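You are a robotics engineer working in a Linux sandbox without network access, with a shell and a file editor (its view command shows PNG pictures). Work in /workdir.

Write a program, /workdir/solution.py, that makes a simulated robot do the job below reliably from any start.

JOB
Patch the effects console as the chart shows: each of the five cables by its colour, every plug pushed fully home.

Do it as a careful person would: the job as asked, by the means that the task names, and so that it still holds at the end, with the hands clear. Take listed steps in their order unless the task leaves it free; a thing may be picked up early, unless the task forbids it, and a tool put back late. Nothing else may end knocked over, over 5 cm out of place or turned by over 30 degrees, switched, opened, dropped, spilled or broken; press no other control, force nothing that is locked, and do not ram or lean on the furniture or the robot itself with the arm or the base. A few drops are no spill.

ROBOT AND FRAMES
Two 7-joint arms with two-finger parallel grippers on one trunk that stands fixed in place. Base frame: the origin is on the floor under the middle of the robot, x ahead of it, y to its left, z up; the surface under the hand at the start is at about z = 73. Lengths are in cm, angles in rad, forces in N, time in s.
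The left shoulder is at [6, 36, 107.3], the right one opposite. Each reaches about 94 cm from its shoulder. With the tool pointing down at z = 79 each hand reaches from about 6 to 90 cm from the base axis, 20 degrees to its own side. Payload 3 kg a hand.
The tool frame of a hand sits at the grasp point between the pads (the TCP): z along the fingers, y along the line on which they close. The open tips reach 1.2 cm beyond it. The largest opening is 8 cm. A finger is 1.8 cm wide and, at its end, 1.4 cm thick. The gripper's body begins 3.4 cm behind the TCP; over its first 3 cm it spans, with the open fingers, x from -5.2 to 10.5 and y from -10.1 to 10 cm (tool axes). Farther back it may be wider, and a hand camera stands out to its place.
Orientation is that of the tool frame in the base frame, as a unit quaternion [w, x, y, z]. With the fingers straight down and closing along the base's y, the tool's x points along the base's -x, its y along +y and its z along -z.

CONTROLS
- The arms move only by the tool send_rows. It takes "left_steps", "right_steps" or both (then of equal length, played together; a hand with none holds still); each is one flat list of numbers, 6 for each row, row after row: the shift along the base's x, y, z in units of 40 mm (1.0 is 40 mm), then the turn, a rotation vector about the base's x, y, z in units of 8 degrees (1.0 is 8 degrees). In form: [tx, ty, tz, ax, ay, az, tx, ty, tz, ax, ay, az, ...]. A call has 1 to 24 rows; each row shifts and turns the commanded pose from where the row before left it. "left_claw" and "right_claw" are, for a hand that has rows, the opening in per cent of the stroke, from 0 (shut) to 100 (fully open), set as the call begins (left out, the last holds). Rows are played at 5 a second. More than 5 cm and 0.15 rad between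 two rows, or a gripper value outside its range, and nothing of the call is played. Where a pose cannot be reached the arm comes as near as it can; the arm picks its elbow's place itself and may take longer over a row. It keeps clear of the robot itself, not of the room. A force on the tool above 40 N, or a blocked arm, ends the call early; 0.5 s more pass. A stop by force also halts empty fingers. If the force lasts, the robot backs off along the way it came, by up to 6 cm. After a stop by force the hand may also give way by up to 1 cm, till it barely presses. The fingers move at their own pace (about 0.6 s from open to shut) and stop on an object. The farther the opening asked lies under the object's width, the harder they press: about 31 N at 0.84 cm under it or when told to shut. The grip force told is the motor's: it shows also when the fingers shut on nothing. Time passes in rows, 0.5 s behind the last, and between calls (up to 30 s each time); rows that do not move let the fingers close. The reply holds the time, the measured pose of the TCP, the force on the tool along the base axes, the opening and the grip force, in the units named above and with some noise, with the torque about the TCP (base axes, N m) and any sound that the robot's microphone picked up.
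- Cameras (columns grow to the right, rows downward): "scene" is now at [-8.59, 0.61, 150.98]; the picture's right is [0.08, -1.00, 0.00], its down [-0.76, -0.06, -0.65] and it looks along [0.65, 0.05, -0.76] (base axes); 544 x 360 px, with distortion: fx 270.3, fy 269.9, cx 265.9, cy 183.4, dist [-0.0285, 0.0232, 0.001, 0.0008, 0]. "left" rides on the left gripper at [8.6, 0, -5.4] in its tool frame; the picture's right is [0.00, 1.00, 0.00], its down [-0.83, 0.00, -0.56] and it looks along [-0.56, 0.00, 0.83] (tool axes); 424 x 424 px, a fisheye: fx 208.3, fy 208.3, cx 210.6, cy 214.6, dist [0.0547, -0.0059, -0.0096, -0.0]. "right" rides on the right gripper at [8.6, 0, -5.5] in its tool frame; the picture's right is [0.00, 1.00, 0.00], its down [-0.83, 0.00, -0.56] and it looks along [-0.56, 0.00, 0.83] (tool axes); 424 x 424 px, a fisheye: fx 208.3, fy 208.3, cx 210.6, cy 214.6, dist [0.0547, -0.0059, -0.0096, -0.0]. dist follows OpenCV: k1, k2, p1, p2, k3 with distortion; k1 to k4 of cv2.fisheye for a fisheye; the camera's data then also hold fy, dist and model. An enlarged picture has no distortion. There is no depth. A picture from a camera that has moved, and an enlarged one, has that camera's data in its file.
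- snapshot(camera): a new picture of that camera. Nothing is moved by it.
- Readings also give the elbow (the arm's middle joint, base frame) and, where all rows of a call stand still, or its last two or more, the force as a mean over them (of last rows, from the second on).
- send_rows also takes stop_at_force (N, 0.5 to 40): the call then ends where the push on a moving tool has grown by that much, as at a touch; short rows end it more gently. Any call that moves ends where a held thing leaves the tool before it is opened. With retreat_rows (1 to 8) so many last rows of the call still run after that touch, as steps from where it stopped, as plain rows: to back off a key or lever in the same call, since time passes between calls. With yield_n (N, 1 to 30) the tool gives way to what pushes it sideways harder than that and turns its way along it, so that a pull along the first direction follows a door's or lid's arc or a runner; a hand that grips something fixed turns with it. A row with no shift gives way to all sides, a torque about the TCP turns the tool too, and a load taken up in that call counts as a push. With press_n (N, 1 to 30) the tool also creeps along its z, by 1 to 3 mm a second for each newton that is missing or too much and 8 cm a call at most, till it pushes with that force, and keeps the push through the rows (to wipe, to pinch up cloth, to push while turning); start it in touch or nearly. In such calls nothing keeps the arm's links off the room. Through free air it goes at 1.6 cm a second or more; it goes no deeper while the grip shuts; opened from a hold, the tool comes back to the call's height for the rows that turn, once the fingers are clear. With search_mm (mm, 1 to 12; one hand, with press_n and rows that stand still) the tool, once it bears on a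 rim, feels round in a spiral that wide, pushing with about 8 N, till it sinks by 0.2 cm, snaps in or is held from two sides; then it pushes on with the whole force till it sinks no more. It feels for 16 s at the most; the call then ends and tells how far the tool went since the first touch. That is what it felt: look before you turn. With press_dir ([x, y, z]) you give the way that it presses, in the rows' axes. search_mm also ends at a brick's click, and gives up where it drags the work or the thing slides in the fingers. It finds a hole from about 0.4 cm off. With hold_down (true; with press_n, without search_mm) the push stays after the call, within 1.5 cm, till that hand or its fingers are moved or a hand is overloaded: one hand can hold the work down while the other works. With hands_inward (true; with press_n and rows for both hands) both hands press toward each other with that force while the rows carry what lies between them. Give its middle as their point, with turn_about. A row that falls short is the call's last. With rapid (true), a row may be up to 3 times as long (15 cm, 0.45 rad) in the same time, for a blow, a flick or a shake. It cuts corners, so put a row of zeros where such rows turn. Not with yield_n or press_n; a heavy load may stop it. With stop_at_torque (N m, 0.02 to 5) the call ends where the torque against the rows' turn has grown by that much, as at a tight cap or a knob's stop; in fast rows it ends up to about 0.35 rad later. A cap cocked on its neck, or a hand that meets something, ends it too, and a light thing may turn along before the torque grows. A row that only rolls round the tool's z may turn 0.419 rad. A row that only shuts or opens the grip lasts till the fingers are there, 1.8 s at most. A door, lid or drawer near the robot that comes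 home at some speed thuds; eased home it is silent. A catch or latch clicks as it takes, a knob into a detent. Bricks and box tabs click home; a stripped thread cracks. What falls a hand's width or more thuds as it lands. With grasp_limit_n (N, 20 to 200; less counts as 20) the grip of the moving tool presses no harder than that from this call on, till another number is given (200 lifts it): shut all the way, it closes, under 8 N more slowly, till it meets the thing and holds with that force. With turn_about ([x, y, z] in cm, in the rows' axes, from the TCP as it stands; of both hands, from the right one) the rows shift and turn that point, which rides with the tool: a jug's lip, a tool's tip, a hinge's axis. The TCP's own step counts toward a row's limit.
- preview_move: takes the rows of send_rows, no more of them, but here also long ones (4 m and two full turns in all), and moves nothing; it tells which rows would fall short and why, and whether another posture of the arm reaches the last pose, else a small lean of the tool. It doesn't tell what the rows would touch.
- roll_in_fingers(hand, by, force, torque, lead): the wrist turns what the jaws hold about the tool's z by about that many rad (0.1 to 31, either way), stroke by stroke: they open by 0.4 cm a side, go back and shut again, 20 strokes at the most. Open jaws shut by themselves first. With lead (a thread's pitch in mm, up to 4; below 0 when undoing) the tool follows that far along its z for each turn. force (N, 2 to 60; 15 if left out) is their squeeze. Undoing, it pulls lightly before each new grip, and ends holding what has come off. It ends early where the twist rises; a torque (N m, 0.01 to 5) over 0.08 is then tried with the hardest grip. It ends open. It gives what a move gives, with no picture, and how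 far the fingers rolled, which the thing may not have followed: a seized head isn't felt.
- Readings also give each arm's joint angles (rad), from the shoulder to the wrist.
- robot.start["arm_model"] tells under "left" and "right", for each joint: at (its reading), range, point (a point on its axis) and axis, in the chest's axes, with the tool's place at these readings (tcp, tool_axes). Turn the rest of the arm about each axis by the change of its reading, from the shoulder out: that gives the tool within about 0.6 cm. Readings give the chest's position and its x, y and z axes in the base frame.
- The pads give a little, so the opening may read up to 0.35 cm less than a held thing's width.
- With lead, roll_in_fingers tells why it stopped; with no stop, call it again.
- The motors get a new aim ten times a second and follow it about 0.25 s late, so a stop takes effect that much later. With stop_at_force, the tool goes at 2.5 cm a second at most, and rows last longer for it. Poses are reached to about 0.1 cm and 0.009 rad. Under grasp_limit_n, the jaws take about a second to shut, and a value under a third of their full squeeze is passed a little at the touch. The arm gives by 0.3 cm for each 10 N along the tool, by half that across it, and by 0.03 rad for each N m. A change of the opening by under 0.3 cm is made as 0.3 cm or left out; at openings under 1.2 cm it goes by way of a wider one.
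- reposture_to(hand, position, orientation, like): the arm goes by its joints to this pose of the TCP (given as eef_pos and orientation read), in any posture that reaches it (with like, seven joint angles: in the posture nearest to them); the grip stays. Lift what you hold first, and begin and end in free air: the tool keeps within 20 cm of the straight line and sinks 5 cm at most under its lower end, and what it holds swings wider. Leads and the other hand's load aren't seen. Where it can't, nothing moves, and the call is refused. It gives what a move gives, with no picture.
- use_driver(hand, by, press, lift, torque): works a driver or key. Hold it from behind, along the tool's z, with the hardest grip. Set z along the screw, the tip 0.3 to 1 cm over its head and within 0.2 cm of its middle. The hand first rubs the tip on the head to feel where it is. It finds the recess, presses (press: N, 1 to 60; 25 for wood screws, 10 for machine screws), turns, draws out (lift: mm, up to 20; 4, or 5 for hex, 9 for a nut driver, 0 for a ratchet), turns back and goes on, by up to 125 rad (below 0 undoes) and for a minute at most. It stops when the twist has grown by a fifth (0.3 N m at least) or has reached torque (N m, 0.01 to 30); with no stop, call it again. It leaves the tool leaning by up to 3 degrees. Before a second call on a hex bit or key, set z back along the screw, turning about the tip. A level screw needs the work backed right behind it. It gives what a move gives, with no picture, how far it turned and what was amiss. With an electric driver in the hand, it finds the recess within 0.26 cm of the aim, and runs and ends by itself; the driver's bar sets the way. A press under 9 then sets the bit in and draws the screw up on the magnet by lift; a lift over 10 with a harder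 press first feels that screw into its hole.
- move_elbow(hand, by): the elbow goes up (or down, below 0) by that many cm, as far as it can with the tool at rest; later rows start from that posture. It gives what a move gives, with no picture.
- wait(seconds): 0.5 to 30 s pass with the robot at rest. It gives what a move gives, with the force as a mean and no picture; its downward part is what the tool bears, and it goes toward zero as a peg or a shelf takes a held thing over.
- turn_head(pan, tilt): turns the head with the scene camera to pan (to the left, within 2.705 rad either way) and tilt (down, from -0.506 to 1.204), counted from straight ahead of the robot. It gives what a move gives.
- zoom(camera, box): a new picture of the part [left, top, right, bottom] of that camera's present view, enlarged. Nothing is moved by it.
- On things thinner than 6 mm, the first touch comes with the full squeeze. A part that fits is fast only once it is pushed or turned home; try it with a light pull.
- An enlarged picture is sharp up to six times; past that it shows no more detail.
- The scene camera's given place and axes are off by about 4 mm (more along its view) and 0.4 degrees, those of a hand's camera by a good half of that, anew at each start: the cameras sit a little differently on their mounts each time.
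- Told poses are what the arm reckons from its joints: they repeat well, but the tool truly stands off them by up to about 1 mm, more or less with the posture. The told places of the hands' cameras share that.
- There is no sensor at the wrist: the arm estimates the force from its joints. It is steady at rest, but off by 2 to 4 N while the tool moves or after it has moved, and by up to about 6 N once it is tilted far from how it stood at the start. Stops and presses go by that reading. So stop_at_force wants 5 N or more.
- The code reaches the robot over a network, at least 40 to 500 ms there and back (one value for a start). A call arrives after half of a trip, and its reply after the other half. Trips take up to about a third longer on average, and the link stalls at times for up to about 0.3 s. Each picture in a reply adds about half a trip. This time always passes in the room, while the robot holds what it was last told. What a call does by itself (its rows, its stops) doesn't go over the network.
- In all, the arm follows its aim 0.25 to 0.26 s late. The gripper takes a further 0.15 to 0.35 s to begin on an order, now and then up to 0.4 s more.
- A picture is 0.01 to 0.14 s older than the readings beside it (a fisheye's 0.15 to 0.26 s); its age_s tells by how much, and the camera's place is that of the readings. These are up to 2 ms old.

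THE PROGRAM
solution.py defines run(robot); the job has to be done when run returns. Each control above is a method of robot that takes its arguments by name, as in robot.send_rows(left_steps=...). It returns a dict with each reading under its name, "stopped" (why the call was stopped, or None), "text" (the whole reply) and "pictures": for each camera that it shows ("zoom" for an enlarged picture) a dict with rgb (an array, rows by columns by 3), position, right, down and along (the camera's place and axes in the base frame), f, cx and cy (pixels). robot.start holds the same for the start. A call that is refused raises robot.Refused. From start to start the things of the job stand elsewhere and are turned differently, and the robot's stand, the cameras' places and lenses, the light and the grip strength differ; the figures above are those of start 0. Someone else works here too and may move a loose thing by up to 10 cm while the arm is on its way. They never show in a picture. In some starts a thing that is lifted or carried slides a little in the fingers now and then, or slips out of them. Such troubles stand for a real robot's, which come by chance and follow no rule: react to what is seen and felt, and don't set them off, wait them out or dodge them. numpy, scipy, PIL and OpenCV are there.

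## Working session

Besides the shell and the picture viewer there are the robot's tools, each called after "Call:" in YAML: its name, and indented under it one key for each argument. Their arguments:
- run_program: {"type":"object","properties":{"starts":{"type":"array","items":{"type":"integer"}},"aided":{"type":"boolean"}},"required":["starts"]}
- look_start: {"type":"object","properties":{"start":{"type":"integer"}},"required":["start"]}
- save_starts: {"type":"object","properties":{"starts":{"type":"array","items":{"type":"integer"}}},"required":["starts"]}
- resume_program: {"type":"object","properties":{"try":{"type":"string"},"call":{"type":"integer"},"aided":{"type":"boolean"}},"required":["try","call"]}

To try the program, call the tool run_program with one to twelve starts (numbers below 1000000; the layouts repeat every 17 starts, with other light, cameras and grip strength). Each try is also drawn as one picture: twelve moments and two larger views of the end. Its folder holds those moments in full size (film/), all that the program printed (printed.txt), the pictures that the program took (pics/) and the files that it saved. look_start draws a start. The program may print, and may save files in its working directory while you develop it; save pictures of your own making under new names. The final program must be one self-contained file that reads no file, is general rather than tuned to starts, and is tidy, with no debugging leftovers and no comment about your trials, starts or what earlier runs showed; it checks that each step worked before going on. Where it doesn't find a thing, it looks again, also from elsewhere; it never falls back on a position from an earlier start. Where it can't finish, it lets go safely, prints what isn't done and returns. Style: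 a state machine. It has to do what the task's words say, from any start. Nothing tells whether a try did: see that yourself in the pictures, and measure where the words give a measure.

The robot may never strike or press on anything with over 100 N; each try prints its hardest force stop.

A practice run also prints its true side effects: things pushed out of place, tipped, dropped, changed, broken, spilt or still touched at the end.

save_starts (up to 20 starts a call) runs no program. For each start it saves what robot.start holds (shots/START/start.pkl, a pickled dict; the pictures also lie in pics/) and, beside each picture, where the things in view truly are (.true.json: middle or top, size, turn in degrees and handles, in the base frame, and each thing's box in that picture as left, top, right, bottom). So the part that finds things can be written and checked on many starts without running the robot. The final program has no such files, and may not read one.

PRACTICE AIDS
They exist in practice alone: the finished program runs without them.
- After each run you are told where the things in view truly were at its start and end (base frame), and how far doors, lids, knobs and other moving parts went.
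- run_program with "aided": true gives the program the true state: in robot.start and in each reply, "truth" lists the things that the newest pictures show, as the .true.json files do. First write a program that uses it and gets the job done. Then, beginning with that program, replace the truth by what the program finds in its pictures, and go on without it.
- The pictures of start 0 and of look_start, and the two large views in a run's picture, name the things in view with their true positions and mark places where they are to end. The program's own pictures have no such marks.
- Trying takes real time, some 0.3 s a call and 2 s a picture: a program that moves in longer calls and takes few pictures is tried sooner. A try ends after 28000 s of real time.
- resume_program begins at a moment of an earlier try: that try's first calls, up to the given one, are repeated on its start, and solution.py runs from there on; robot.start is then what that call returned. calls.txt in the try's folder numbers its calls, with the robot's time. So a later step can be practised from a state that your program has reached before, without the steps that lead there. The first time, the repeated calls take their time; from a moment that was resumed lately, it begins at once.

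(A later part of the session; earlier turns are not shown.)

Call:
run_program:
  starts: [0,2,9,13,14,7]
  aided: true

```text
start 0: the program ran to its end; ended at 396 s after 265 calls; force stops 10, the hardest at 46 N; side effects: none; picture: runs/007_start0/film.png
truly, at the start (base frame, cm): red patch cable middle [42.0, 11.3, 73.3]; red patch plug middle [51.1, 20.2, 73.7], turned -59.0 degrees; red patch plug middle [54.2, 15.0, 73.7], turned -59.0 degrees; white patch cable middle [39.7, 29.8, 73.3]; white patch plug middle [51.9, 33.4, 73.7], turned -87.0 degrees; white patch plug middle [52.2, 27.4, 73.7], turned -87.0 degrees; green patch cable middle [43.2, -15.1, 73.5]; green patch plug middle [51.1, -6.0, 73.7], turned -56.0 degrees; green patch plug middle [55.7, -10.3, 73.7], turned -59.0 degrees; purple patch cable middle [47.3, 0.8, 73.3]; purple patch plug middle [57.4, 8.5, 73.7], turned -66.0 degrees; purple patch plug middle [59.8, 3.0, 73.7], turned -66.0 degrees; orange patch cable middle [43.8, -18.0, 73.5]; orange patch plug middle [56.7, -19.8, 73.7], turned -113.0 degrees; orange patch plug middle [53.9, -25.3, 73.7], turned -109.0 degrees; effects console middle [74.1, 3.0, 76.7], turned -88.0 degrees
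truly, at the end (base frame, cm): red patch cable middle [55.0, 19.0, 73.5]; red patch plug middle [70.0, 23.6, 73.7], turned -90.0 degrees; red patch plug middle [59.8, 3.7, 73.7], turned -150.0 degrees; white patch cable middle [47.9, 22.7, 73.5]; white patch plug middle [61.6, 22.9, 73.7], turned -98.0 degrees; white patch plug middle [58.5, 19.5, 73.7], turned -88.0 degrees; green patch cable middle [50.5, -5.9, 76.9]; green patch plug middle [54.5, -17.2, 74.2], turned -169.0 degrees; green patch plug middle [60.4, -5.3, 76.9], turned -77.0 degrees; purple patch cable middle [49.7, -14.4, 73.9]; purple patch plug middle [61.8, -9.1, 77.0], turned -77.0 degrees; purple patch plug middle [61.8, -19.1, 73.7], turned -92.0 degrees; orange patch cable middle [50.3, -6.4, 75.8]; orange patch plug middle [52.9, -17.3, 74.1], turned -179.0 degrees; orange patch plug middle [58.9, -15.6, 74.5], turned -176.0 degrees
 5 (right hand): the force on the tool changed by as muc None
orange in 7 right off 0.99 w 1.24 f 31.1 at -2.59 F [-2.4, -1.4, 3.8] None
      (36.4,25.0,73.7,-53) (36.9,30.1,73.7,263) -> (6.7,6.5,80.8,16) (19.3,17.2,74.4,-85)
   right 251.8 [52.87, -15.19, 75.7] [-2.0, 0.3, 3.7] 1.26 stopped in row 1 (right hand): the force on the tool passed its limit  None
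   right 260.9 [64.4, -15.36, 78.23] [-5.2, 0.7, 2.0] 1.57 stopped in row 9 (right hand): the force on the tool changed by as muc None
orange in 10 right off 1.30 w 1.26 f 30.9 at -2.13 F [-5.2, 0.7, 2.0] None
      (6.7,6.5,80.8,16) (19.3,17.2,74.4,-85) -> (17.9,10.7,74.5,-86) (19.4,16.9,74.1,-90)
white park -28 left off 0.76 w 1.28 f 31.2
      (-31.2,16.1,73.7,1) (-25.1,16.0,73.7,1) -> (-31.4,16.1,73.7,-4) (-28.0,15.9,73.7,4)
red in 0 left off 0.78 w 1.28 f 31.6 at 0.49 F [-1.6, -0.7, -0.4] None
      (-18.0,17.4,73.7,28) (-13.4,14.4,73.7,30) -> (-21.2,2.6,73.7,-14) (-10.0,11.9,73.7,-45)
   left 325.0 [64.34, 24.38, 77.11] [-0.8, -1.3, -0.8] 2.68 stopped in row 8 (left hand): the force on the tool passed its limit a None
   left 329.4 [63.55, 21.44, 81.32] [-0.3, 1.1, -0.8] 0.0 stopped in row 8 (left hand): the force on the tool passed its limit a None
   left 332.7 [63.55, 21.38, 81.36] [-1.1, 4.1, -0.2] 0.0 stopped in row 7 (left hand): the force on the tool changed by as much None
red in 3 left off 3.39 w 0.0 f 23.8 at -1.70 F [-1.1, 4.1, -0.2] None
      (-21.2,2.6,73.7,-14) (-10.0,11.9,73.7,-45) -> (-21.2,2.6,73.7,-14) (-9.9,12.0,73.7,-46)
   left 354.8 [56.47, 19.38, 80.72] [-3.3, 4.9, 1.6] 1.3 stopped in row 13 (left hand): the force on the tool passed its limit  None
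   left 357.9 [56.51, 19.36, 80.72] [-5.3, 4.9, 2.2] 1.3 stopped in row 6 (left hand): the force on the tool changed by as much None
white in 4 left off 0.71 w 1.31 f 31.5 at -8.81 F [-5.3, 4.9, 2.2] None
      (-31.4,16.1,73.7,-4) (-28.0,15.9,73.7,4) -> (-30.8,15.2,73.7,35) (-18.7,10.7,73.7,9)
   left 380.9 [61.76, 21.53, 81.21] [-2.0, 6.7, 0.6] 1.28 stopped in row 14 (left hand): the force on the tool passed its limit  None
   left 385.1 [62.67, 21.76, 79.76] [-1.7, 2.4, 1.3] 1.28 stopped in row 11 (left hand): the force on the tool passed its limit  None
   left 386.3 [62.77, 21.79, 79.68] [-3.8, 2.6, 2.6] 1.28 stopped in row 2 (left hand): the force on the tool passed its limit a None
white in 1 left off 0.80 w 1.28 f 30.7
   -2.47:4
      (-30.8,15.2,73.7,35) (-18.7,10.7,73.7,9) -> (-20.3,6.8,73.7,-10) (-17.0,10.0,73.7,0)

start 2: the program ran to its end; ended at 411 s after 292 calls; force stops 1, the hardest at 40 N; side effects: none; picture: runs/007_start2/film.png
truly, at the start (base frame, cm): red patch cable middle [44.3, 3.1, 73.3]; red patch plug middle [56.1, 7.7, 73.7], turned -83.0 degrees; red patch plug middle [56.9, 1.7, 73.7], turned -83.0 degrees; white patch cable middle [47.2, 15.1, 73.3]; white patch plug middle [59.3, 19.3, 73.7], turned -85.0 degrees; white patch plug middle [59.8, 13.3, 73.7], turned -84.0 degrees; green patch cable middle [45.7, -27.4, 73.3]; green patch plug middle [57.9, -23.6, 73.7], turned -86.0 degrees; green patch plug middle [58.3, -29.5, 73.7], turned -86.0 degrees; purple patch cable middle [45.0, -12.3, 73.3]; purple patch plug middle [57.2, -8.7, 73.7], turned -87.0 degrees; purple patch plug middle [57.5, -14.7, 73.7], turned -87.0 degrees; orange patch cable middle [45.2, -42.6, 73.3]; orange patch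 plug middle [56.8, -37.3, 73.7], turned -79.0 degrees; orange patch plug middle [57.9, -43.2, 73.7], turned -79.0 degrees; effects console middle [71.3, -11.3, 76.7], turned -89.0 degrees
truly, at the end (base frame, cm): red patch cable middle [51.4, 4.2, 75.4]; red patch plug middle [63.1, 10.5, 76.9], turned -89.0 degrees; red patch plug middle [63.8, -1.4, 77.0], turned -89.0 degrees; white patch cable middle [51.1, 4.6, 74.5]; white patch plug middle [63.8, 6.5, 77.0], turned -89.0 degrees; white patch plug middle [59.6, 10.5, 73.7], turned -43.0 degrees; green patch cable middle [52.8, -16.0, 75.8]; green patch plug middle [64.1, -21.4, 77.0], turned -89.0 degrees; green patch plug middle [63.3, -9.5, 76.9], turned -88.0 degrees; purple patch cable middle [52.4, -26.6, 74.5]; purple patch plug middle [64.2, -25.4, 77.0], turned -89.0 degrees; purple patch plug middle [58.5, -16.9, 73.7], turned -26.0 degrees; orange patch cable middle [45.9, -47.0, 73.3]; orange patch plug middle [57.0, -42.3, 73.7], turned -79.0 degrees; orange patch plug middle [58.3, -44.4, 73.7], turned -66.0 degrees
9] None
      (-2.8,8.6,73.7,1) (3.2,8.9,73.7,2) -> (5.3,8.0,73.7,61) (14.1,2.4,77.0,0)
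   right 158.4 [61.99, -9.55, 77.81] [-1.6, -0.2, -2.3] 1.33 stopped in row 18 (right hand): the force on the tool changed by as mu None
green in 5 right off 0.84 w 1.33 f 35.7 at -1.08 F [-1.6, -0.2, -2.3] None
      (18.3,8.6,73.7,23) (19.5,9.7,75.1,-3) -> (-5.0,4.0,73.7,-17) (-1.9,3.1,76.9,0)
   right 185.2 [62.46, -21.52, 78.0] [-3.4, 0.2, 0.1] 1.25 stopped in row 19 (right hand): the force on the tool changed by as mu None
green in 8 right off 1.08 w 1.25 f 36.5 at -0.82 F [-3.4, 0.2, 0.1] None
      (-5.0,4.0,73.7,-17) (-1.9,3.1,76.9,0) -> (-1.9,3.1,76.9,1) (10.0,2.4,77.0,0)
   right 199.4 [55.52, -42.44, 75.62] [0.2, -1.1, 0.3] 2.76 stopped in row 9 (right hand): the force on the tool passed its limit  None
orange in 7 right off 1.92 w 0.0 f 24.4 at 0.50 F [-0.3, -0.1, -0.5] None
      (30.6,9.7,73.7,2) (32.5,9.1,73.7,17) -> (30.6,9.6,73.7,3) (32.5,8.9,73.7,17)
orange in 10 right off 1.91 w 0.0 f 28.0 at 0.38 F [-0.7, -0.4, -0.9] None
      (30.6,9.6,73.7,3) (32.5,8.9,73.7,17) -> (30.7,9.8,73.7,10) (32.9,8.6,73.7,23)
white park -28 left off 0.69 w 1.27 f 36.0
      (-30.8,6.5,73.7,4) (-24.8,6.1,73.7,5) -> (-30.8,6.8,73.7,-8) (-27.8,9.9,73.7,1)
   left 278.4 [61.23, 10.51, 77.58] [-1.5, -0.3, 0.0] 1.27 stopped in row 14 (left hand): the force on the tool changed by as muc None
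red in 0 left off 0.71 w 1.27 f 36.3 at -1.49 F [-1.5, -0.3, 0.0] None
      (-19.3,9.9,73.7,6) (-13.2,9.2,73.7,6) -> (-21.9,3.0,76.9,0) (-13.0,8.4,73.7,-17)
   left 305.6 [62.24, -1.43, 77.75] [-2.5, 3.6, 0.1] 1.27 stopped in row 19 (left hand): the force on the tool changed by as muc None
red in 3 left off 0.75 w 1.27 f 35.9 at -0.69 F [-2.5, 3.6, 0.1] None
      (-21.9,3.0,76.9,0) (-13.0,8.4,73.7,-17) -> (-21.9,3.0,76.9,0) (-9.9,2.4,77.0,0)
   left 325.4 [55.78, 9.9, 80.74] [2.4, -1.1, -1.1] 0.0 stopped in row 8 (left hand): the held thing left the tool; the comman None
white in 4 left off 0.80 w 1.27 f 35.7 at 0.48 F [0.3, -0.8, -0.3] None
      (-30.8,6.8,73.7,-8) (-27.8,9.9,73.7,1) -> (-30.8,6.8,73.7,-9) (-23.8,8.1,73.7,-12)
white in 1 left off 0.87 w 1.27 f 36.3
   -1.88:-0 -1.72:1 -1.58:5 -1.48:9 -1.11:7 -1.11:12 -1.10:15 -1.10:18 -0.82:10 -0.82:13 -0.82:16 -0.81:18 -0.80:21 -0.70:20 -0.70:20 -0.69:23 -0.68:25 -0.59:27 -0.50:29 -0.41:29 -0.32:31 -0.26:31 -0.20:31 -0.04:31 0.05:30 0.11:30 0.26:30
      (-30.8,6.8,73.7,-9) (-23.8,8.1,73.7,-12) -> (-22.0,6.3,73.7,46) (-17.9,2.2,77.0,0)

start 9: the program ran to its end; ended at 379 s after 291 calls; force stops 3, the hardest at 50 N; side effects: none; picture: runs/007_start9/film.png
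truly, at the start (base frame, cm): red patch cable middle [43.7, 7.4, 73.3]; red patch plug middle [56.2, 9.8, 73.7], turned -93.0 degrees; red patch plug middle [55.9, 3.8, 73.7], turned -93.0 degrees; white patch cable middle [45.8, 18.8, 73.3]; white patch plug middle [58.4, 20.7, 73.7], turned -95.0 degrees; white patch plug middle [57.9, 14.8, 73.7], turned -95.0 degrees; green patch cable middle [40.9, -15.5, 73.3]; green patch plug middle [53.5, -13.4, 73.7], turned -94.0 degrees; green patch plug middle [53.0, -19.4, 73.7], turned -94.0 degrees; purple patch cable middle [47.5, -0.4, 73.3]; purple patch plug middle [60.4, -2.5, 73.7], turned -128.0 degrees; purple patch plug middle [56.7, -7.3, 73.7], turned -127.0 degrees; orange patch cable middle [41.9, -29.1, 73.3]; orange patch plug middle [54.6, -28.9, 73.7], turned -102.0 degrees; orange patch plug middle [53.3, -34.7, 73.7], turned -102.0 degrees; effects console middle [75.1, -2.6, 76.7], turned -85.0 degrees
truly, at the end (base frame, cm): red patch cable middle [52.8, 4.4, 74.2]; red patch plug middle [66.9, 6.7, 76.9], turned -85.0 degrees; red patch plug middle [62.8, -1.2, 73.7], turned -99.0 degrees; white patch cable middle [53.0, 0.9, 76.2]; white patch plug middle [64.9, 2.9, 73.7], turned -84.0 degrees; white patch plug middle [60.1, 9.8, 74.7], turned -16.0 degrees; green patch cable middle [53.5, -5.8, 75.3]; green patch plug middle [61.3, -14.5, 73.9], turned -144.0 degrees; green patch plug middle [65.4, -3.7, 74.1], turned -82.0 degrees; purple patch cable middle [59.0, -8.5, 78.0]; purple patch plug middle [68.7, -5.1, 77.0], turned -85.0 degrees; purple patch plug middle [69.8, -17.1, 77.0], turned -85.0 degrees; orange patch cable middle [52.2, -31.3, 73.7]; orange patch plug middle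 [64.2, -27.2, 74.3], turned 107.0 degrees; orange patch plug middle [62.7, -29.2, 73.7], turned 90.0 degrees
ight 161.9 [65.0, -3.98, 78.73] [-1.0, -1.7, 6.5] 2.69 stopped in row 8 (right hand): the force on the tool passed its limit  None
green in 8 right off 4.29 w 0.0 f 27.4 at 0.33 F [-0.9, 0.0, -0.2] None
      (0.9,3.7,74.5,-4) (11.0,9.8,74.3,-67) -> (0.9,3.7,74.5,-5) (11.0,9.8,74.2,-67)
   right 184.8 [52.95, -36.44, 74.35] [0.4, -0.1, 0.6] 2.74 stopped in row 9 (right hand): the force on the tool passed its limit  None
   right 200.5 [66.02, -9.1, 77.2] [0.5, -0.3, -0.1] 1.26 stopped in row 16 (right hand): the force on the tool changed by as mu None
orange in 7 right off 0.77 w 2.57 f 34.9 at -1.41 F [0.5, -0.3, -0.1] None
      (31.1,18.5,73.7,25) (32.4,16.9,74.9,-4) -> (4.5,9.1,75.1,33) (6.0,5.9,74.9,3)
   right 218.9 [65.35, -21.5, 79.72] [-0.8, 1.3, 1.2] 0.0 stopped in row 12 (right hand): the held thing left the tool; the comm None
orange in 10 right off -0.71 w 1.1 f 35.0 at -0.07 F [-17.4, 0.9, 8.4] None
      (4.5,9.1,75.1,33) (6.0,5.9,74.9,3) -> (23.6,8.0,74.3,192) (25.4,9.7,73.7,175)
white park -28 left off 0.87 w 1.28 f 35.3
      (-24.7,9.6,73.7,-10) (-18.8,10.6,73.7,-10) -> (-27.8,10.2,73.7,4) (-24.3,9.8,73.7,-30)
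   left 267.3 [63.77, 18.51, 77.75] [-2.4, 0.0, -0.8] 1.28 stopped in row 14 (left hand): the force on the tool changed by as muc None
red in 0 left off 0.87 w 1.28 f 34.2 at -1.25 F [-2.4, 0.0, -0.8] None
      (-14.0,12.7,73.7,-8) (-8.0,13.6,73.7,-8) -> (-20.1,4.8,73.7,-17) (-8.2,12.8,73.7,-45)
   left 291.5 [65.56, 6.67, 78.16] [-7.0, 0.4, -0.5] 1.24 stopped in row 20 (left hand): the force on the tool changed by as muc None
red in 3 left off 1.20 w 1.24 f 34.5 at -0.50 F [-7.0, 0.4, -0.5] None
      (-20.1,4.8,73.7,-17) (-8.2,12.8,73.7,-45) -> (-10.0,2.4,77.0,0) (-2.6,7.2,73.7,-14)
   left 315.1 [64.21, 2.17, 77.7] [-1.0, -0.9, -0.7] 1.26 stopped in row 9 (left hand): the force on the tool changed by as much None
white in 4 left off 0.94 w 1.26 f 35.5 at -2.23 F [-1.0, -0.9, -0.7] None
      (-27.5,10.3,73.7,4) (-23.6,10.1,73.7,-29) -> (-13.5,9.4,75.5,64) (-6.3,4.7,73.7,1)
   left 330.1 [59.35, 7.88, 77.98] [0.3, -0.9, 7.0] 2.77 stopped in row 9 (left hand): the force on the tool passed its limit a None
white in 1 left off 2.29 w 0.0 f 26.9
   -2.08:1 -1.89:1 -1.60:1 -1.35:2 -1.16:2 -0.99:2 -0.87:1 -0.78:1 -0.68:1 -0.59:1 -0.49:1 -0.40:1 -0.29:0 -0.19:0 -0.11:1 0.00:1 0.10:1 0.20:1 0.31:0 0.41:0 0.50:0 0.60:0 0.70:1 0.88:1 0.99:1 1.08:1 1.17:2
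      (-13.5,9.4,75.5,64) (-6.3,4.7,73.7,1) -> (-13.7,8.9,74.7,69) (-6.4,4.7,73.7,1)

start 13: the program ran to its end; ended at 377 s after 290 calls; force stops 6, the hardest at 42 N; side effects: none; picture: runs/007_start13/film.png
truly, at the start (base frame, cm): red patch cable middle [50.3, 20.8, 73.6]; red patch plug middle [63.1, 18.9, 73.7], turned -113.0 degrees; red patch plug middle [60.5, 13.4, 73.7], turned -110.0 degrees; white patch cable middle [51.4, 25.4, 73.3]; white patch plug middle [62.5, 31.6, 73.7], turned -75.0 degrees; white patch plug middle [64.1, 25.8, 73.7], turned -75.0 degrees; green patch cable middle [50.4, -15.2, 73.3]; green patch plug middle [60.1, -7.1, 73.7], turned -65.0 degrees; green patch plug middle [62.9, -12.4, 73.7], turned -64.0 degrees; purple patch cable middle [51.2, -3.3, 73.3]; purple patch plug middle [59.4, 6.4, 73.7], turned -54.0 degrees; purple patch plug middle [63.0, 1.6, 73.7], turned -54.0 degrees; orange patch cable middle [51.8, -18.2, 73.7]; orange patch plug middle [65.4, -19.1, 73.7], turned -104.0 degrees; orange patch plug middle [61.7, -24.8, 73.7], turned -105.0 degrees; effects console middle [76.8, 3.9, 76.7], turned -92.0 degrees
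truly, at the end (base frame, cm): red patch cable middle [59.4, 21.0, 75.5]; red patch plug middle [71.8, 26.2, 77.0], turned -94.0 degrees; red patch plug middle [71.1, 14.3, 77.0], turned -94.0 degrees; white patch cable middle [58.9, 21.3, 74.6]; white patch plug middle [71.3, 22.2, 77.0], turned -93.0 degrees; white patch plug middle [65.1, 29.8, 73.7], turned -27.0 degrees; green patch cable middle [57.3, -4.0, 75.6]; green patch plug middle [62.9, -14.2, 74.2], turned -163.0 degrees; green patch plug middle [68.8, -5.6, 76.9], turned -94.0 degrees; purple patch cable middle [55.6, 1.1, 74.2]; purple patch plug middle [68.9, 2.3, 76.8], turned -93.0 degrees; purple patch plug middle [66.2, 0.8, 73.7], turned -74.0 degrees; orange patch cable middle [49.3, -27.8, 73.4]; orange patch plug middle [60.2, -29.8, 73.7], turned -110.0 degrees; orange patch plug middle [61.5, -25.5, 73.7], turned -72.0 degrees
t hand): the force on the tool passed its limit  None
purple in 9 right off 4.53 w 0.0 f 24.3 at 0.31 F [-1.0, -1.7, 1.1] None
      (2.0,3.2,76.9,0) (3.4,5.7,73.7,18) -> (2.1,3.2,76.8,1) (3.4,5.7,73.7,18)
   right 136.6 [61.67, -12.9, 75.26] [0.1, -0.3, 1.8] 2.7 stopped in row 9 (right hand): the force on the tool passed its limit  None
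green in 5 right off 1.96 w 0.0 f 27.5 at 0.39 F [-3.4, -2.2, 1.5] None
      (16.7,8.1,73.7,29) (19.5,11.2,74.5,-2) -> (17.0,7.9,73.7,26) (21.3,9.6,73.7,-10)
   right 171.1 [66.87, -5.7, 77.6] [-2.0, -1.4, -1.3] 1.28 stopped in row 13 (right hand): the force on the tool changed by as mu None
green in 8 right off 0.72 w 1.28 f 35.2 at -1.39 F [-2.0, -1.4, -1.3] None
      (17.0,7.9,73.7,26) (21.3,9.6,73.7,-10) -> (10.0,3.1,76.9,0) (18.7,8.3,74.2,-70)
   right 186.4 [60.47, -26.25, 75.68] [-1.5, -0.6, 5.1] 0.8 stopped in row 1 (right hand): the force on the tool passed its limit  None
orange in 7 right off 1.98 w 0.8 f 0.1 at 0.26 F [-2.5, -1.8, 0.7] None
      (29.9,9.4,73.7,26) (33.3,9.8,73.7,-8) -> (30.1,9.2,73.7,18) (33.8,10.2,73.7,-13)
   right 210.8 [59.96, -26.17, 75.6] [1.0, -1.4, 1.6] 2.7 stopped in row 9 (right hand): the force on the tool passed its limit  None
orange in 10 right off 1.94 w 0.0 f 26.5 at 0.40 F [-1.7, -2.5, 1.3] None
      (30.1,9.2,73.7,18) (33.8,10.2,73.7,-13) -> (29.9,9.3,73.7,20) (34.3,10.4,73.7,-18)
white park -28 left off 0.72 w 1.28 f 34.8
      (-27.2,10.3,73.7,17) (-21.4,8.5,73.7,17) -> (-27.7,9.7,75.1,3) (-27.6,10.2,73.7,-21)
red in 0 left off 0.73 w 1.28 f 35.3 at -0.18 F [-18.6, -0.8, 5.8] None
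      (-14.7,9.4,73.7,-19) (-8.9,11.5,73.7,-19) -> (-22.0,1.8,77.0,0) (-8.7,11.2,73.7,-41)
red in 3 left off 0.75 w 1.26 f 34.8 at -0.33 F [-19.8, 1.3, 1.5] None
      (-22.0,1.8,77.0,0) (-8.7,11.2,73.7,-41) -> (-22.0,1.8,77.0,0) (-10.1,1.8,77.0,-1)
   left 301.0 [61.07, 32.79, 75.65] [-0.7, -3.2, -1.7] 2.69 stopped in row 9 (left hand): the force on the tool passed its limit a None
white in 4 left off 1.94 w 0.0 f 27.6 at 0.25 F [0.5, -1.4, -2.4] None
      (-27.7,9.7,75.1,3) (-27.6,10.2,73.7,-21) -> (-30.5,9.2,73.7,-10) (-27.6,9.5,73.7,3)
white in 1 left off 0.75 w 1.28 f 35.0
   -2.06:0 -1.79:2 -1.55:1 -1.37:5 -1.24:9 -1.00:6 -0.99:7 -0.90:8 -0.86:11 -0.80:13 -0.75:15 -0.69:15 -0.69:17 -0.68:21 -0.65:23 -0.53:22 -0.46:24 -0.45:26 -0.21:21 -0.20:25 -0.19:25 0.03:22 0.16:22 0.29:22 0.29:23 0.43:21 0.58:20
      (-30.5,9.2,73.7,-10) (-27.6,9.5,73.7,3) -> (-25.5,7.6,73.7,65) (-18.1,1.1,77.0,-1)

start 14: the program ran to its end; ended at 367 s after 290 calls; force stops 3, the hardest at 40 N; side effects: none; picture: runs/007_start14/film.png
truly, at the start (base frame, cm): red patch cable middle [52.6, 7.2, 73.5]; red patch plug middle [64.0, 13.0, 73.7], turned -77.0 degrees; red patch plug middle [65.3, 7.1, 73.7], turned -76.0 degrees; white patch cable middle [51.9, 27.3, 73.3]; white patch plug middle [64.5, 26.0, 73.7], turned -110.0 degrees; white patch plug middle [62.5, 20.4, 73.7], turned -109.0 degrees; green patch cable middle [44.7, -12.6, 73.4]; green patch plug middle [56.9, -8.0, 73.7], turned -83.0 degrees; green patch plug middle [57.0, -14.4, 73.7], turned -81.0 degrees; purple patch cable middle [49.2, -0.6, 73.4]; purple patch plug middle [61.3, 2.1, 73.7], turned -93.0 degrees; purple patch plug middle [61.9, -4.0, 73.7], turned -92.0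 degrees; orange patch cable middle [49.5, -21.5, 73.6]; orange patch plug middle [61.8, -24.6, 73.7], turned -118.0 degrees; orange patch plug middle [59.0, -30.0, 73.7], turned -118.0 degrees; effects console middle [78.8, -1.9, 76.7], turned -86.0 degrees
truly, at the end (base frame, cm): red patch cable middle [59.5, 1.8, 73.5]; red patch plug middle [70.6, 7.6, 73.7], turned -81.0 degrees; red patch plug middle [71.0, 4.9, 73.7], turned -58.0 degrees; white patch cable middle [59.1, 10.2, 73.7]; white patch plug middle [71.5, 15.7, 73.7], turned -82.0 degrees; white patch plug middle [71.0, 3.1, 75.1], turned -105.0 degrees; green patch cable middle [61.8, -6.1, 75.5]; green patch plug middle [74.0, 0.3, 77.0], turned -90.0 degrees; green patch plug middle [73.7, -11.7, 77.0], turned -90.0 degrees; purple patch cable middle [61.5, -9.2, 74.5]; purple patch plug middle [73.3, -15.7, 77.0], turned -91.0 degrees; purple patch plug middle [63.8, -18.9, 73.7], turned -148.0 degrees; orange patch cable middle [58.2, -17.9, 74.0]; orange patch plug middle [57.7, -29.7, 73.8], turned 170.0 degrees; orange patch plug middle [60.7, -29.7, 73.7], turned -160.0 degrees
.57:28 -1.49:28 -1.39:29 -1.32:30 -1.17:29 -1.10:29 -0.97:28 -0.91:28 -0.80:29 -0.66:29 -0.60:29
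      (-5.2,12.2,73.7,-7) (0.9,12.0,73.7,-6) -> (2.2,4.5,73.7,-17) (6.7,7.8,73.7,-13)
   right 110.9 [68.09, -4.69, 74.32] [0.1, -1.7, 0.4] 2.74 stopped in row 9 (right hand): the force on the tool passed its limit  None
   right 121.4 [71.27, -16.41, 77.55] [4.4, 0.1, -1.7] 1.25 stopped in row 20 (right hand): the force on the tool changed by as mu None
purple in 9 right off 0.62 w 1.29 f 35.1 at -0.32 F [4.4, 0.1, -1.7] None
      (2.2,4.5,73.7,-17) (6.7,7.8,73.7,-13) -> (13.9,2.2,77.0,0) (16.1,8.6,73.7,-27)
green in 5 right off 0.86 w 1.25 f 35.0 at 0.01 F [-9.2, -2.1, -1.4] snap
      (19.8,17.0,73.7,-10) (25.9,17.9,73.7,-15) -> (-2.1,1.6,77.0,0) (24.6,15.6,73.8,-75)
green in 8 right off 0.99 w 1.25 f 35.5 at 0.01 F [-8.5, -3.3, 0.6] None
      (-2.1,1.6,77.0,0) (24.6,15.6,73.8,-75) -> (-2.1,1.6,77.0,0) (10.0,1.7,77.0,0)
   right 184.8 [57.66, -28.69, 75.78] [2.0, -1.2, 1.2] 0.99 stopped in row 1 (right hand): the force on the tool passed its limit  None
orange in 7 right off 1.98 w 0.99 f 3.1 at 0.33 F [1.6, -1.3, -0.2] None
      (26.8,18.9,73.8,249) (27.6,16.0,73.7,-79) -> (26.8,18.6,73.8,257) (27.0,14.9,73.7,-71)
   right 209.4 [57.92, -28.59, 75.66] [1.4, -0.4, 4.9] 0.0 stopped in row 1 (right hand): the force on the tool passed its limit  None
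orange in 10 right off 1.86 w 0.0 f 23.7 at 0.37 F [1.1, -0.5, -0.5] None
      (26.8,18.6,73.8,257) (27.0,14.9,73.7,-71) -> (26.7,14.8,73.7,-70) (26.8,17.9,73.8,260)
white park -28 left off 0.83 w 1.25 f 35.2
      (-28.8,7.3,73.7,-24) (-23.4,9.7,73.7,-23) -> (-30.3,7.3,73.7,-17) (-27.8,9.9,73.7,-3)
red in 0 left off 0.98 w 1.25 f 35.1 at -0.04 F [-17.0, 0.1, -0.3] None
      (-14.9,10.4,73.7,54) (-9.4,6.3,73.7,52) -> (-14.8,4.5,73.7,24) (-7.3,2.2,73.7,30)
red in 3 left off 1.02 w 1.25 f 35.8 at -0.28 F [-23.8, 3.9, -1.0] None
      (-14.8,4.5,73.7,24) (-7.3,2.2,73.7,30) -> (-10.0,2.5,73.7,5) (-7.2,2.2,73.7,28)
white in 4 left off 0.93 w 1.25 f 34.4 at -0.29 F [-23.8, 1.8, -2.5] None
      (-30.3,7.3,73.7,-17) (-27.8,9.9,73.7,-3) -> (-27.0,8.2,73.7,50) (-5.8,2.3,75.1,-12)
white in 1 left off 0.98 w 1.25 f 34.3
   -1.87:-1 -1.67:-0 -1.40:0 -1.13:-0 -0.93:0 -0.76:1 -0.66:0 -0.54:1 -0.44:0 -0.34:0 -0.25:0 -0.14:0 -0.04:1 0.06:1 0.14:2 0.14:4 0.14:8 0.14:11 0.15:13 0.15:16 0.15:19 0.18:21 0.39:18 0.39:20 0.57:17 0.57:20 0.79:18
      (-27.0,8.2,73.7,50) (-5.8,2.3,75.1,-12) -> (-18.1,1.1,73.7,4) (-5.5,2.4,75.1,-19)

start 7: the program ran to its end; ended at 423 s after 290 calls; force stops 1, the hardest at 40 N; side effects: none; picture: runs/007_start7/film.png
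truly, at the start (base frame, cm): red patch cable middle [47.0, 12.8, 73.3]; red patch plug middle [59.5, 14.7, 73.7], turned -95.0 degrees; red patch plug middle [59.0, 8.8, 73.7], turned -95.0 degrees; white patch cable middle [54.8, 20.4, 73.3]; white patch plug middle [64.9, 27.4, 73.7], turned -61.0 degrees; white patch plug middle [67.7, 22.1, 73.7], turned -61.0 degrees; green patch cable middle [54.3, -15.6, 73.3]; green patch plug middle [65.8, -10.1, 73.7], turned -78.0 degrees; green patch plug middle [67.0, -16.0, 73.7], turned -78.0 degrees; purple patch cable middle [52.7, -4.0, 73.3]; purple patch plug middle [63.0, 3.5, 73.7], turned -67.0 degrees; purple patch plug middle [65.3, -2.0, 73.7], turned -67.0 degrees; orange patch cable middle [47.8, -31.3, 73.3]; orange patch plug middle [57.6, -23.1, 73.7], turned -64.0 degrees; orange patch plug middle [60.3, -28.5, 73.7], turned -64.0 degrees; effects console middle [79.5, -3.0, 76.7], turned -92.0 degrees
truly, at the end (base frame, cm): red patch cable middle [61.4, 13.6, 75.5]; red patch plug middle [73.7, 19.2, 77.0], turned -91.0 degrees; red patch plug middle [73.2, 7.2, 77.0], turned -92.0 degrees; white patch cable middle [61.4, 10.8, 75.7]; white patch plug middle [73.6, 15.2, 77.0], turned -92.0 degrees; white patch plug middle [73.1, 3.2, 77.0], turned -92.0 degrees; green patch cable middle [59.0, -1.5, 75.0]; green patch plug middle [65.8, -11.4, 73.9], turned -150.0 degrees; green patch plug middle [71.2, -0.8, 76.7], turned -91.0 degrees; purple patch cable middle [59.8, -5.6, 74.3]; purple patch plug middle [72.1, -4.8, 77.0], turned -92.0 degrees; purple patch plug middle [70.6, -2.8, 73.7], turned -62.0 degrees; orange patch cable middle [59.9, -8.3, 75.2]; orange patch plug middle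 [65.4, -18.8, 73.9], turned -157.0 degrees; orange patch plug middle [72.0, -8.8, 77.0], turned -92.0 degrees
.5,9.2,73.7,25) -> (-0.0,5.7,73.7,35) (2.1,2.3,77.0,0)
   right 131.4 [67.33, -3.57, 78.74] [-1.1, -1.4, 3.2] 2.66 stopped in row 7 (right hand): the force on the tool passed its limit  None
purple in 9 right off 4.93 w 0.0 f 28.8 at 0.37 F [-1.5, -0.4, -1.1] None
      (-0.0,5.7,73.7,35) (2.1,2.3,77.0,0) -> (-0.0,5.7,73.7,35) (2.1,2.3,77.0,0)
   right 168.5 [69.77, -0.71, 77.57] [-4.1, 0.1, -0.6] 1.28 stopped in row 12 (right hand): the force on the tool changed by as mu None
green in 5 right off 0.71 w 1.28 f 36.9 at -1.60 F [-4.1, 0.1, -0.6] None
      (14.2,9.7,73.7,42) (19.2,9.8,73.7,0) -> (-2.0,3.4,76.7,0) (7.5,10.6,74.2,-72)
   right 195.4 [68.54, -12.61, 77.61] [-4.5, 1.3, 1.7] 1.28 stopped in row 7 (right hand): the force on the tool changed by as muc None
green in 8 right off 0.58 w 1.28 f 37.7 at -2.42 F [-4.5, 1.3, 1.7] None
      (-2.0,3.4,76.7,0) (7.5,10.6,74.2,-72) -> (-1.9,3.4,76.7,0) (8.9,8.4,73.9,-58)
   right 222.9 [70.41, -8.75, 77.7] [-2.3, -0.2, -1.3] 1.28 stopped in row 19 (right hand): the force on the tool changed by as mu None
orange in 7 right off 0.77 w 1.28 f 37.1 at -0.68 F [-2.3, -0.2, -1.3] None
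      (26.3,15.0,73.7,43) (31.5,15.7,73.7,1) -> (6.1,2.3,77.0,0) (17.3,12.3,74.0,270)
   right 249.2 [68.4, -20.66, 77.49] [-2.2, -1.2, -0.5] 1.28 stopped in row 8 (right hand): the force on the tool changed by as muc None
orange in 10 right off 0.51 w 1.28 f 36.6 at -2.28 F [-2.2, -1.2, -0.5] None
      (6.1,2.3,77.0,0) (17.3,12.3,74.0,270) -> (6.1,2.3,77.0,0) (16.3,8.5,73.9,-65)
white park -28 left off 0.87 w 1.25 f 36.8
      (-29.9,10.7,73.7,31) (-24.7,7.7,73.7,31) -> (-31.4,10.7,73.7,-6) (-28.0,10.0,73.7,1)
red in 0 left off 0.93 w 1.25 f 36.9 at 0.11 F [-11.3, 2.3, 0.4] snap
      (-17.0,15.6,73.7,-3) (-11.1,15.9,73.7,-3) -> (-22.0,1.6,77.0,0) (-9.0,13.4,73.7,-49)
red in 3 left off 0.91 w 1.25 f 37.1 at 0.06 F [-13.8, 3.1, 2.0] snap
      (-22.0,1.6,77.0,0) (-9.0,13.4,73.7,-49) -> (-22.0,1.6,77.0,1) (-10.0,1.7,77.0,0)
white in 4 left off 0.94 w 1.25 f 37.9 at 0.06 F [-12.1, -1.3, 0.4] None
      (-31.4,10.7,73.7,-6) (-28.0,10.0,73.7,1) -> (-28.8,9.8,73.7,65) (-6.0,1.7,77.0,0)
white in 1 left off 0.89 w 1.25 f 36.9
   -1.92:1 -1.64:1 -1.54:5 -1.37:8 -1.18:9 -1.16:13 -1.12:14 -1.09:15 -0.86:12 -0.78:13 -0.73:14 -0.63:17 -0.60:18 -0.59:19 -0.54:20 -0.37:19 -0.35:20 -0.22:20 -0.10:20 -0.05:21 0.10:19 0.15:21 0.31:21* 0.31:21 0.32:25 0.34:28 0.46:28
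      (-28.8,9.8,73.7,65) (-6.0,1.7,77.0,0) -> (-18.0,1.5,77.0,0) (-6.0,1.6,77.0,0)
```

```bash
cd /workdir; ls; ls dev runs; cat solution.py
```

```text
dev
pics
runs
shots
solution.py
start0
dev:
a.png
b.png
con.py
geo.py
lib0.py
m.py
m0.png
m1.png
m2.png
mont.py
show.py
t1.py
t2.py
t3.py

runs:
002_start0
003_start0
004_start0
005_start0
005_start3
006_start0
006_start13
006_start15
007_start0
007_start13
007_start14
007_start2
007_start7
007_start9
import numpy as np, time, json
from scipy.spatial.transform import Rotation as Rot
def quatR(q): return Rot.from_quat([q[1],q[2],q[3],q[0]]).as_matrix()
def toolR(yaw,tilt):
    return Rot.from_euler('z',yaw).as_matrix()@Rot.from_euler('y',-tilt).as_matrix()@np.diag([-1.,1,-1])
UP=np.array([0,0,1.])
class B:
    def __init__(s,robot):
        s.r=robot; s.st=robot.start; s.k=0; s.log=[]
        s.cmd={h:s.pose(h) for h in('left','right')}
    def pose(s,h): return np.array(s.st[h+'_eef_pos']),quatR(s.st[h+'_orientation'])
    def send(s,h,rows,claw=None,**kw):
        a={h+'_steps':[float(x) for r in rows for x in r]}
        if claw is not None: a[h+'_claw']=claw
        s.st=s.r.send_rows(**a,**kw)
        if s.st['stopped']: s.cmd[h]=s.pose(h)
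        if s.st['stopped']: print('  ',h,s.st['time_s'],s.st[h+'_eef_pos'],s.st[h+'_contact_force'],s.st[h+'_width'],s.st['stopped'][:70],s.st.get('heard'))
        return s.st
    def go(s,h,way,claw=None,**kw):
        p0,R0=s.cmd[h]; rows=[]
        for p,R,step in way:
            d=np.array(p)-p0; w=Rot.from_matrix(R@R0.T).as_rotvec()
            n=int(max(1,np.ceil(np.linalg.norm(d)/step),np.ceil(np.linalg.norm(w)/.14)))
            rows+=[list(d/n/4)+list(w/n/np.radians(8))]*n
            p0,R0=np.array(p,float),R
        s.cmd[h]=(p0,R0)
        while rows:
            r=s.send(h,rows[:24],claw,**kw); rows=rows[24:]
            if r['stopped']: break
        return r
    def pic(s,tag,cam,box=None):
        r=s.r.zoom(camera=cam,box=box) if box else s.r.snapshot(camera=cam)
        p=list(r['pictures'].values())[0]
        s.log.append(dict(tag=tag,cam=cam,pic=p,truth=r.get('truth'),st={k:v for k,v in s.st.items() if k not in('pictures','truth')}))
        return r
def proj(p,X):
    X=np.asarray(X,float)-p['position']; z=X@p['along']
    return np.array([p['cx']+p['f']*(X@p['right'])/z,p['cy']+p['f']*(X@p['down'])/z])
def run(robot):
    import pickle
    b=B(robot)
    try: job(b,robot)
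    finally: pickle.dump(b.log,open('log.pkl','wb'))

def job(b,robot):
    th=np.radians(6)
    park={'left':np.array([42,46,108.]),'right':np.array([42,-46,108.])}
    for h in park: b.go(h,[(park[h],toolR(0,0),4.5)])
    r=b.pic('start','scene'); sp=r['pictures']['scene']
    con=[t for t in robot.start['truth'] if 'console' in t['name']][0]
    cy=np.radians(con['yaw']+90); n=np.array([np.cos(cy),np.sin(cy),0]); u=np.array([np.sin(cy),-np.cos(cy),0])
    face=np.array(con['centre'])*[1,1,0]+[0,0,77.0]-5*n
    sock=lambda i: face+u*(4*i-22)
    U=lambda t:(np.array(t['centre'])-face)@u
    D=lambda t:-(np.array(t['centre'])-face)@n
    def box(uu):
        c=proj(sp,face-n*12-3*UP+u*uu); w=sp['f']*0.3
        return [int(c[0]-w),int(c[1]-w*.66),int(c[0]+w),int(c[1]+w*.66)]
    c=proj(sp,face+n*8+20*UP); w=sp['f']*0.3
    b.pic('chart','scene',[int(c[0]-w),max(0,int(c[1]-w*.66)),int(c[0]+w),int(c[1]+w*.66)])
    b.pic('console','scene',box(0))
    for h,sg in(('left',-1),('right',1)):
        p=face+u*sg*10-n*12+UP*7
        b.go(h,[(p+UP*8,toolR(cy,th),4.5),(p,toolR(cy,th),3)],claw=100)
        b.pic('conz',h,[100,150,324,374])
        b.go(h,[(p+UP*2-n*12,toolR(cy,0),3)])
        b.pic('finger',h,[90,160,334,404])
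        b.go(h,[(p+UP*2-n*12,toolR(cy,0),3)],claw=34)
        b.pic('finger2',h,[150,220,274,344])
        b.go(h,[(park[h],toolR(0,0),4.5)])
    steps=[('orange',0,'park',32),('green',0,'park',19.5),('purple',0,'in',6),('purple',0,'in',9),('green',0,'in',5),('green',0,'in',8),('orange',0,'in',7),('orange',0,'in',10),('white',-1,'park',-28),('red',0,'in',0),('red',0,'in',3),('white',-1,'in',4),('white',0,'in',1)]
    def look():
        T=[t for t in b.pic('wide','scene')['truth'] if 'plug' in t['name']]
        b.pic('surveyL','scene',box(-22)); b.pic('surveyR','scene',box(22))
        return T
    T=look()
    for col,j,what,arg in steps:
        P=sorted([t for t in T if t['name']==col+' patch plug' and t['centre'][2]<76.5],key=U)
        if not P: print('lost'); continue
        pl=P[j]
        if what=='park' and U(pl)*np.sign(arg)>abs(arg)-1: continue
        yaw=np.radians(pl['yaw']+90); a=np.array([np.cos(yaw),np.sin(yaw),0])
        g=np.array(pl['centre'])-1.6*a; g[2]=74.45
        tgt=sock(arg) if what=='in' else face+u*arg-n*(np.clip(D(pl),10,17)+1.6)
        h='left' if g[1]+tgt[1]>0 else 'right'
        R=toolR(yaw,th); R2=toolR(cy,th)
        hv=g+a*8+UP*10.5
        b.go(h,[(hv+UP*4,R,4.5),(hv,R,3)],claw=34)
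        b.pic('hover',h)
        b.go(h,[(g+UP*8,R,3),(g+UP*3,R,2),(g,R,1)])
        r=b.send(h,[[0]*6],0)
        b.pic('grip',h,[160,230,260,330])
        off=b.pose(h)[0][2]-pl['centre'][2]
        info=f"{col} {what} {arg} {h} off {off:.2f} w {r[h+'_width']} f {r[h+'_finger_force']}"
        if what=='park':
            tgt[2]=74.5
            b.go(h,[(g+UP*3,R,1.5),(tgt+UP*3,R2,1.5),(tgt,R2,1)])
            b.pic('pre',h,[160,230,260,330])
        else:
            s=sock(arg)+UP*off
            pre=s-n*(5.7+.7)
            b.go(h,[(g+UP*6,R,1.5),(pre+UP*3.5,R2,2),(pre,R2,1)])
            b.pic('pre',h,[160,230,260,330]); b.pic('prew',h)
            home=s-n*3.2
            if arg in(6,1):
                b.go(h,[(home-n*2.2,R2,.3)])
                prof=[]
                for x in list(np.arange(-2.0,-.9,.25))+list(np.arange(-.85,1.3 if arg==1 else .5,.1)):
                    p0=b.cmd[h][0]; d=home+n*x-p0; b.cmd[h]=(home+n*x,R2)
                    r=b.send(h,[list(d/4)+[0,0,0],[0]*6,[0]*6])
                    prof.append(f"{(b.pose(h)[0]-home)@n:.2f}:{-np.array(r[h+'_contact_force'])@n:.0f}"+('*' if r.get('heard') else ''))
                    if r['stopped']: break
                info+='\n   '+' '.join(prof)
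            else:
                r=b.go(h,[(home-n*1.0,R2,.3),(home+n*.4,R2,.12)],stop_at_force=28)
                info+=f" at {(b.pose(h)[0]-home)@n:.2f} F {r[h+'_contact_force']} {r.get('heard')}"
            b.pic('in',h,[160,230,260,330])
            b.go(h,[(b.cmd[h][0]-n*.3,R2,1)])
        b.send(h,[[0]*6],30)
        p=b.pose(h)[0]
        b.go(h,[(p+UP*4,R2,1.5)])
        b.pic('after',h)
        b.go(h,[(p+UP*12-n*3,R2,4),(park[h],toolR(0,0),4.5)])
        b.log.append(dict(tag='move',col=col,pl=pl,what=what,tgt=tgt,cy=cy,face=face,pic=None))
        f=lambda T:' '.join(f"({U(t):.1f},{D(t):.1f},{t['centre'][2]},{t['yaw']+90-np.degrees(cy):.0f})" for t in sorted(T,key=U) if col in t['name'])
        T0=T; T=look()
        print(info); print('     ',f(T0),'->',f(T))
```

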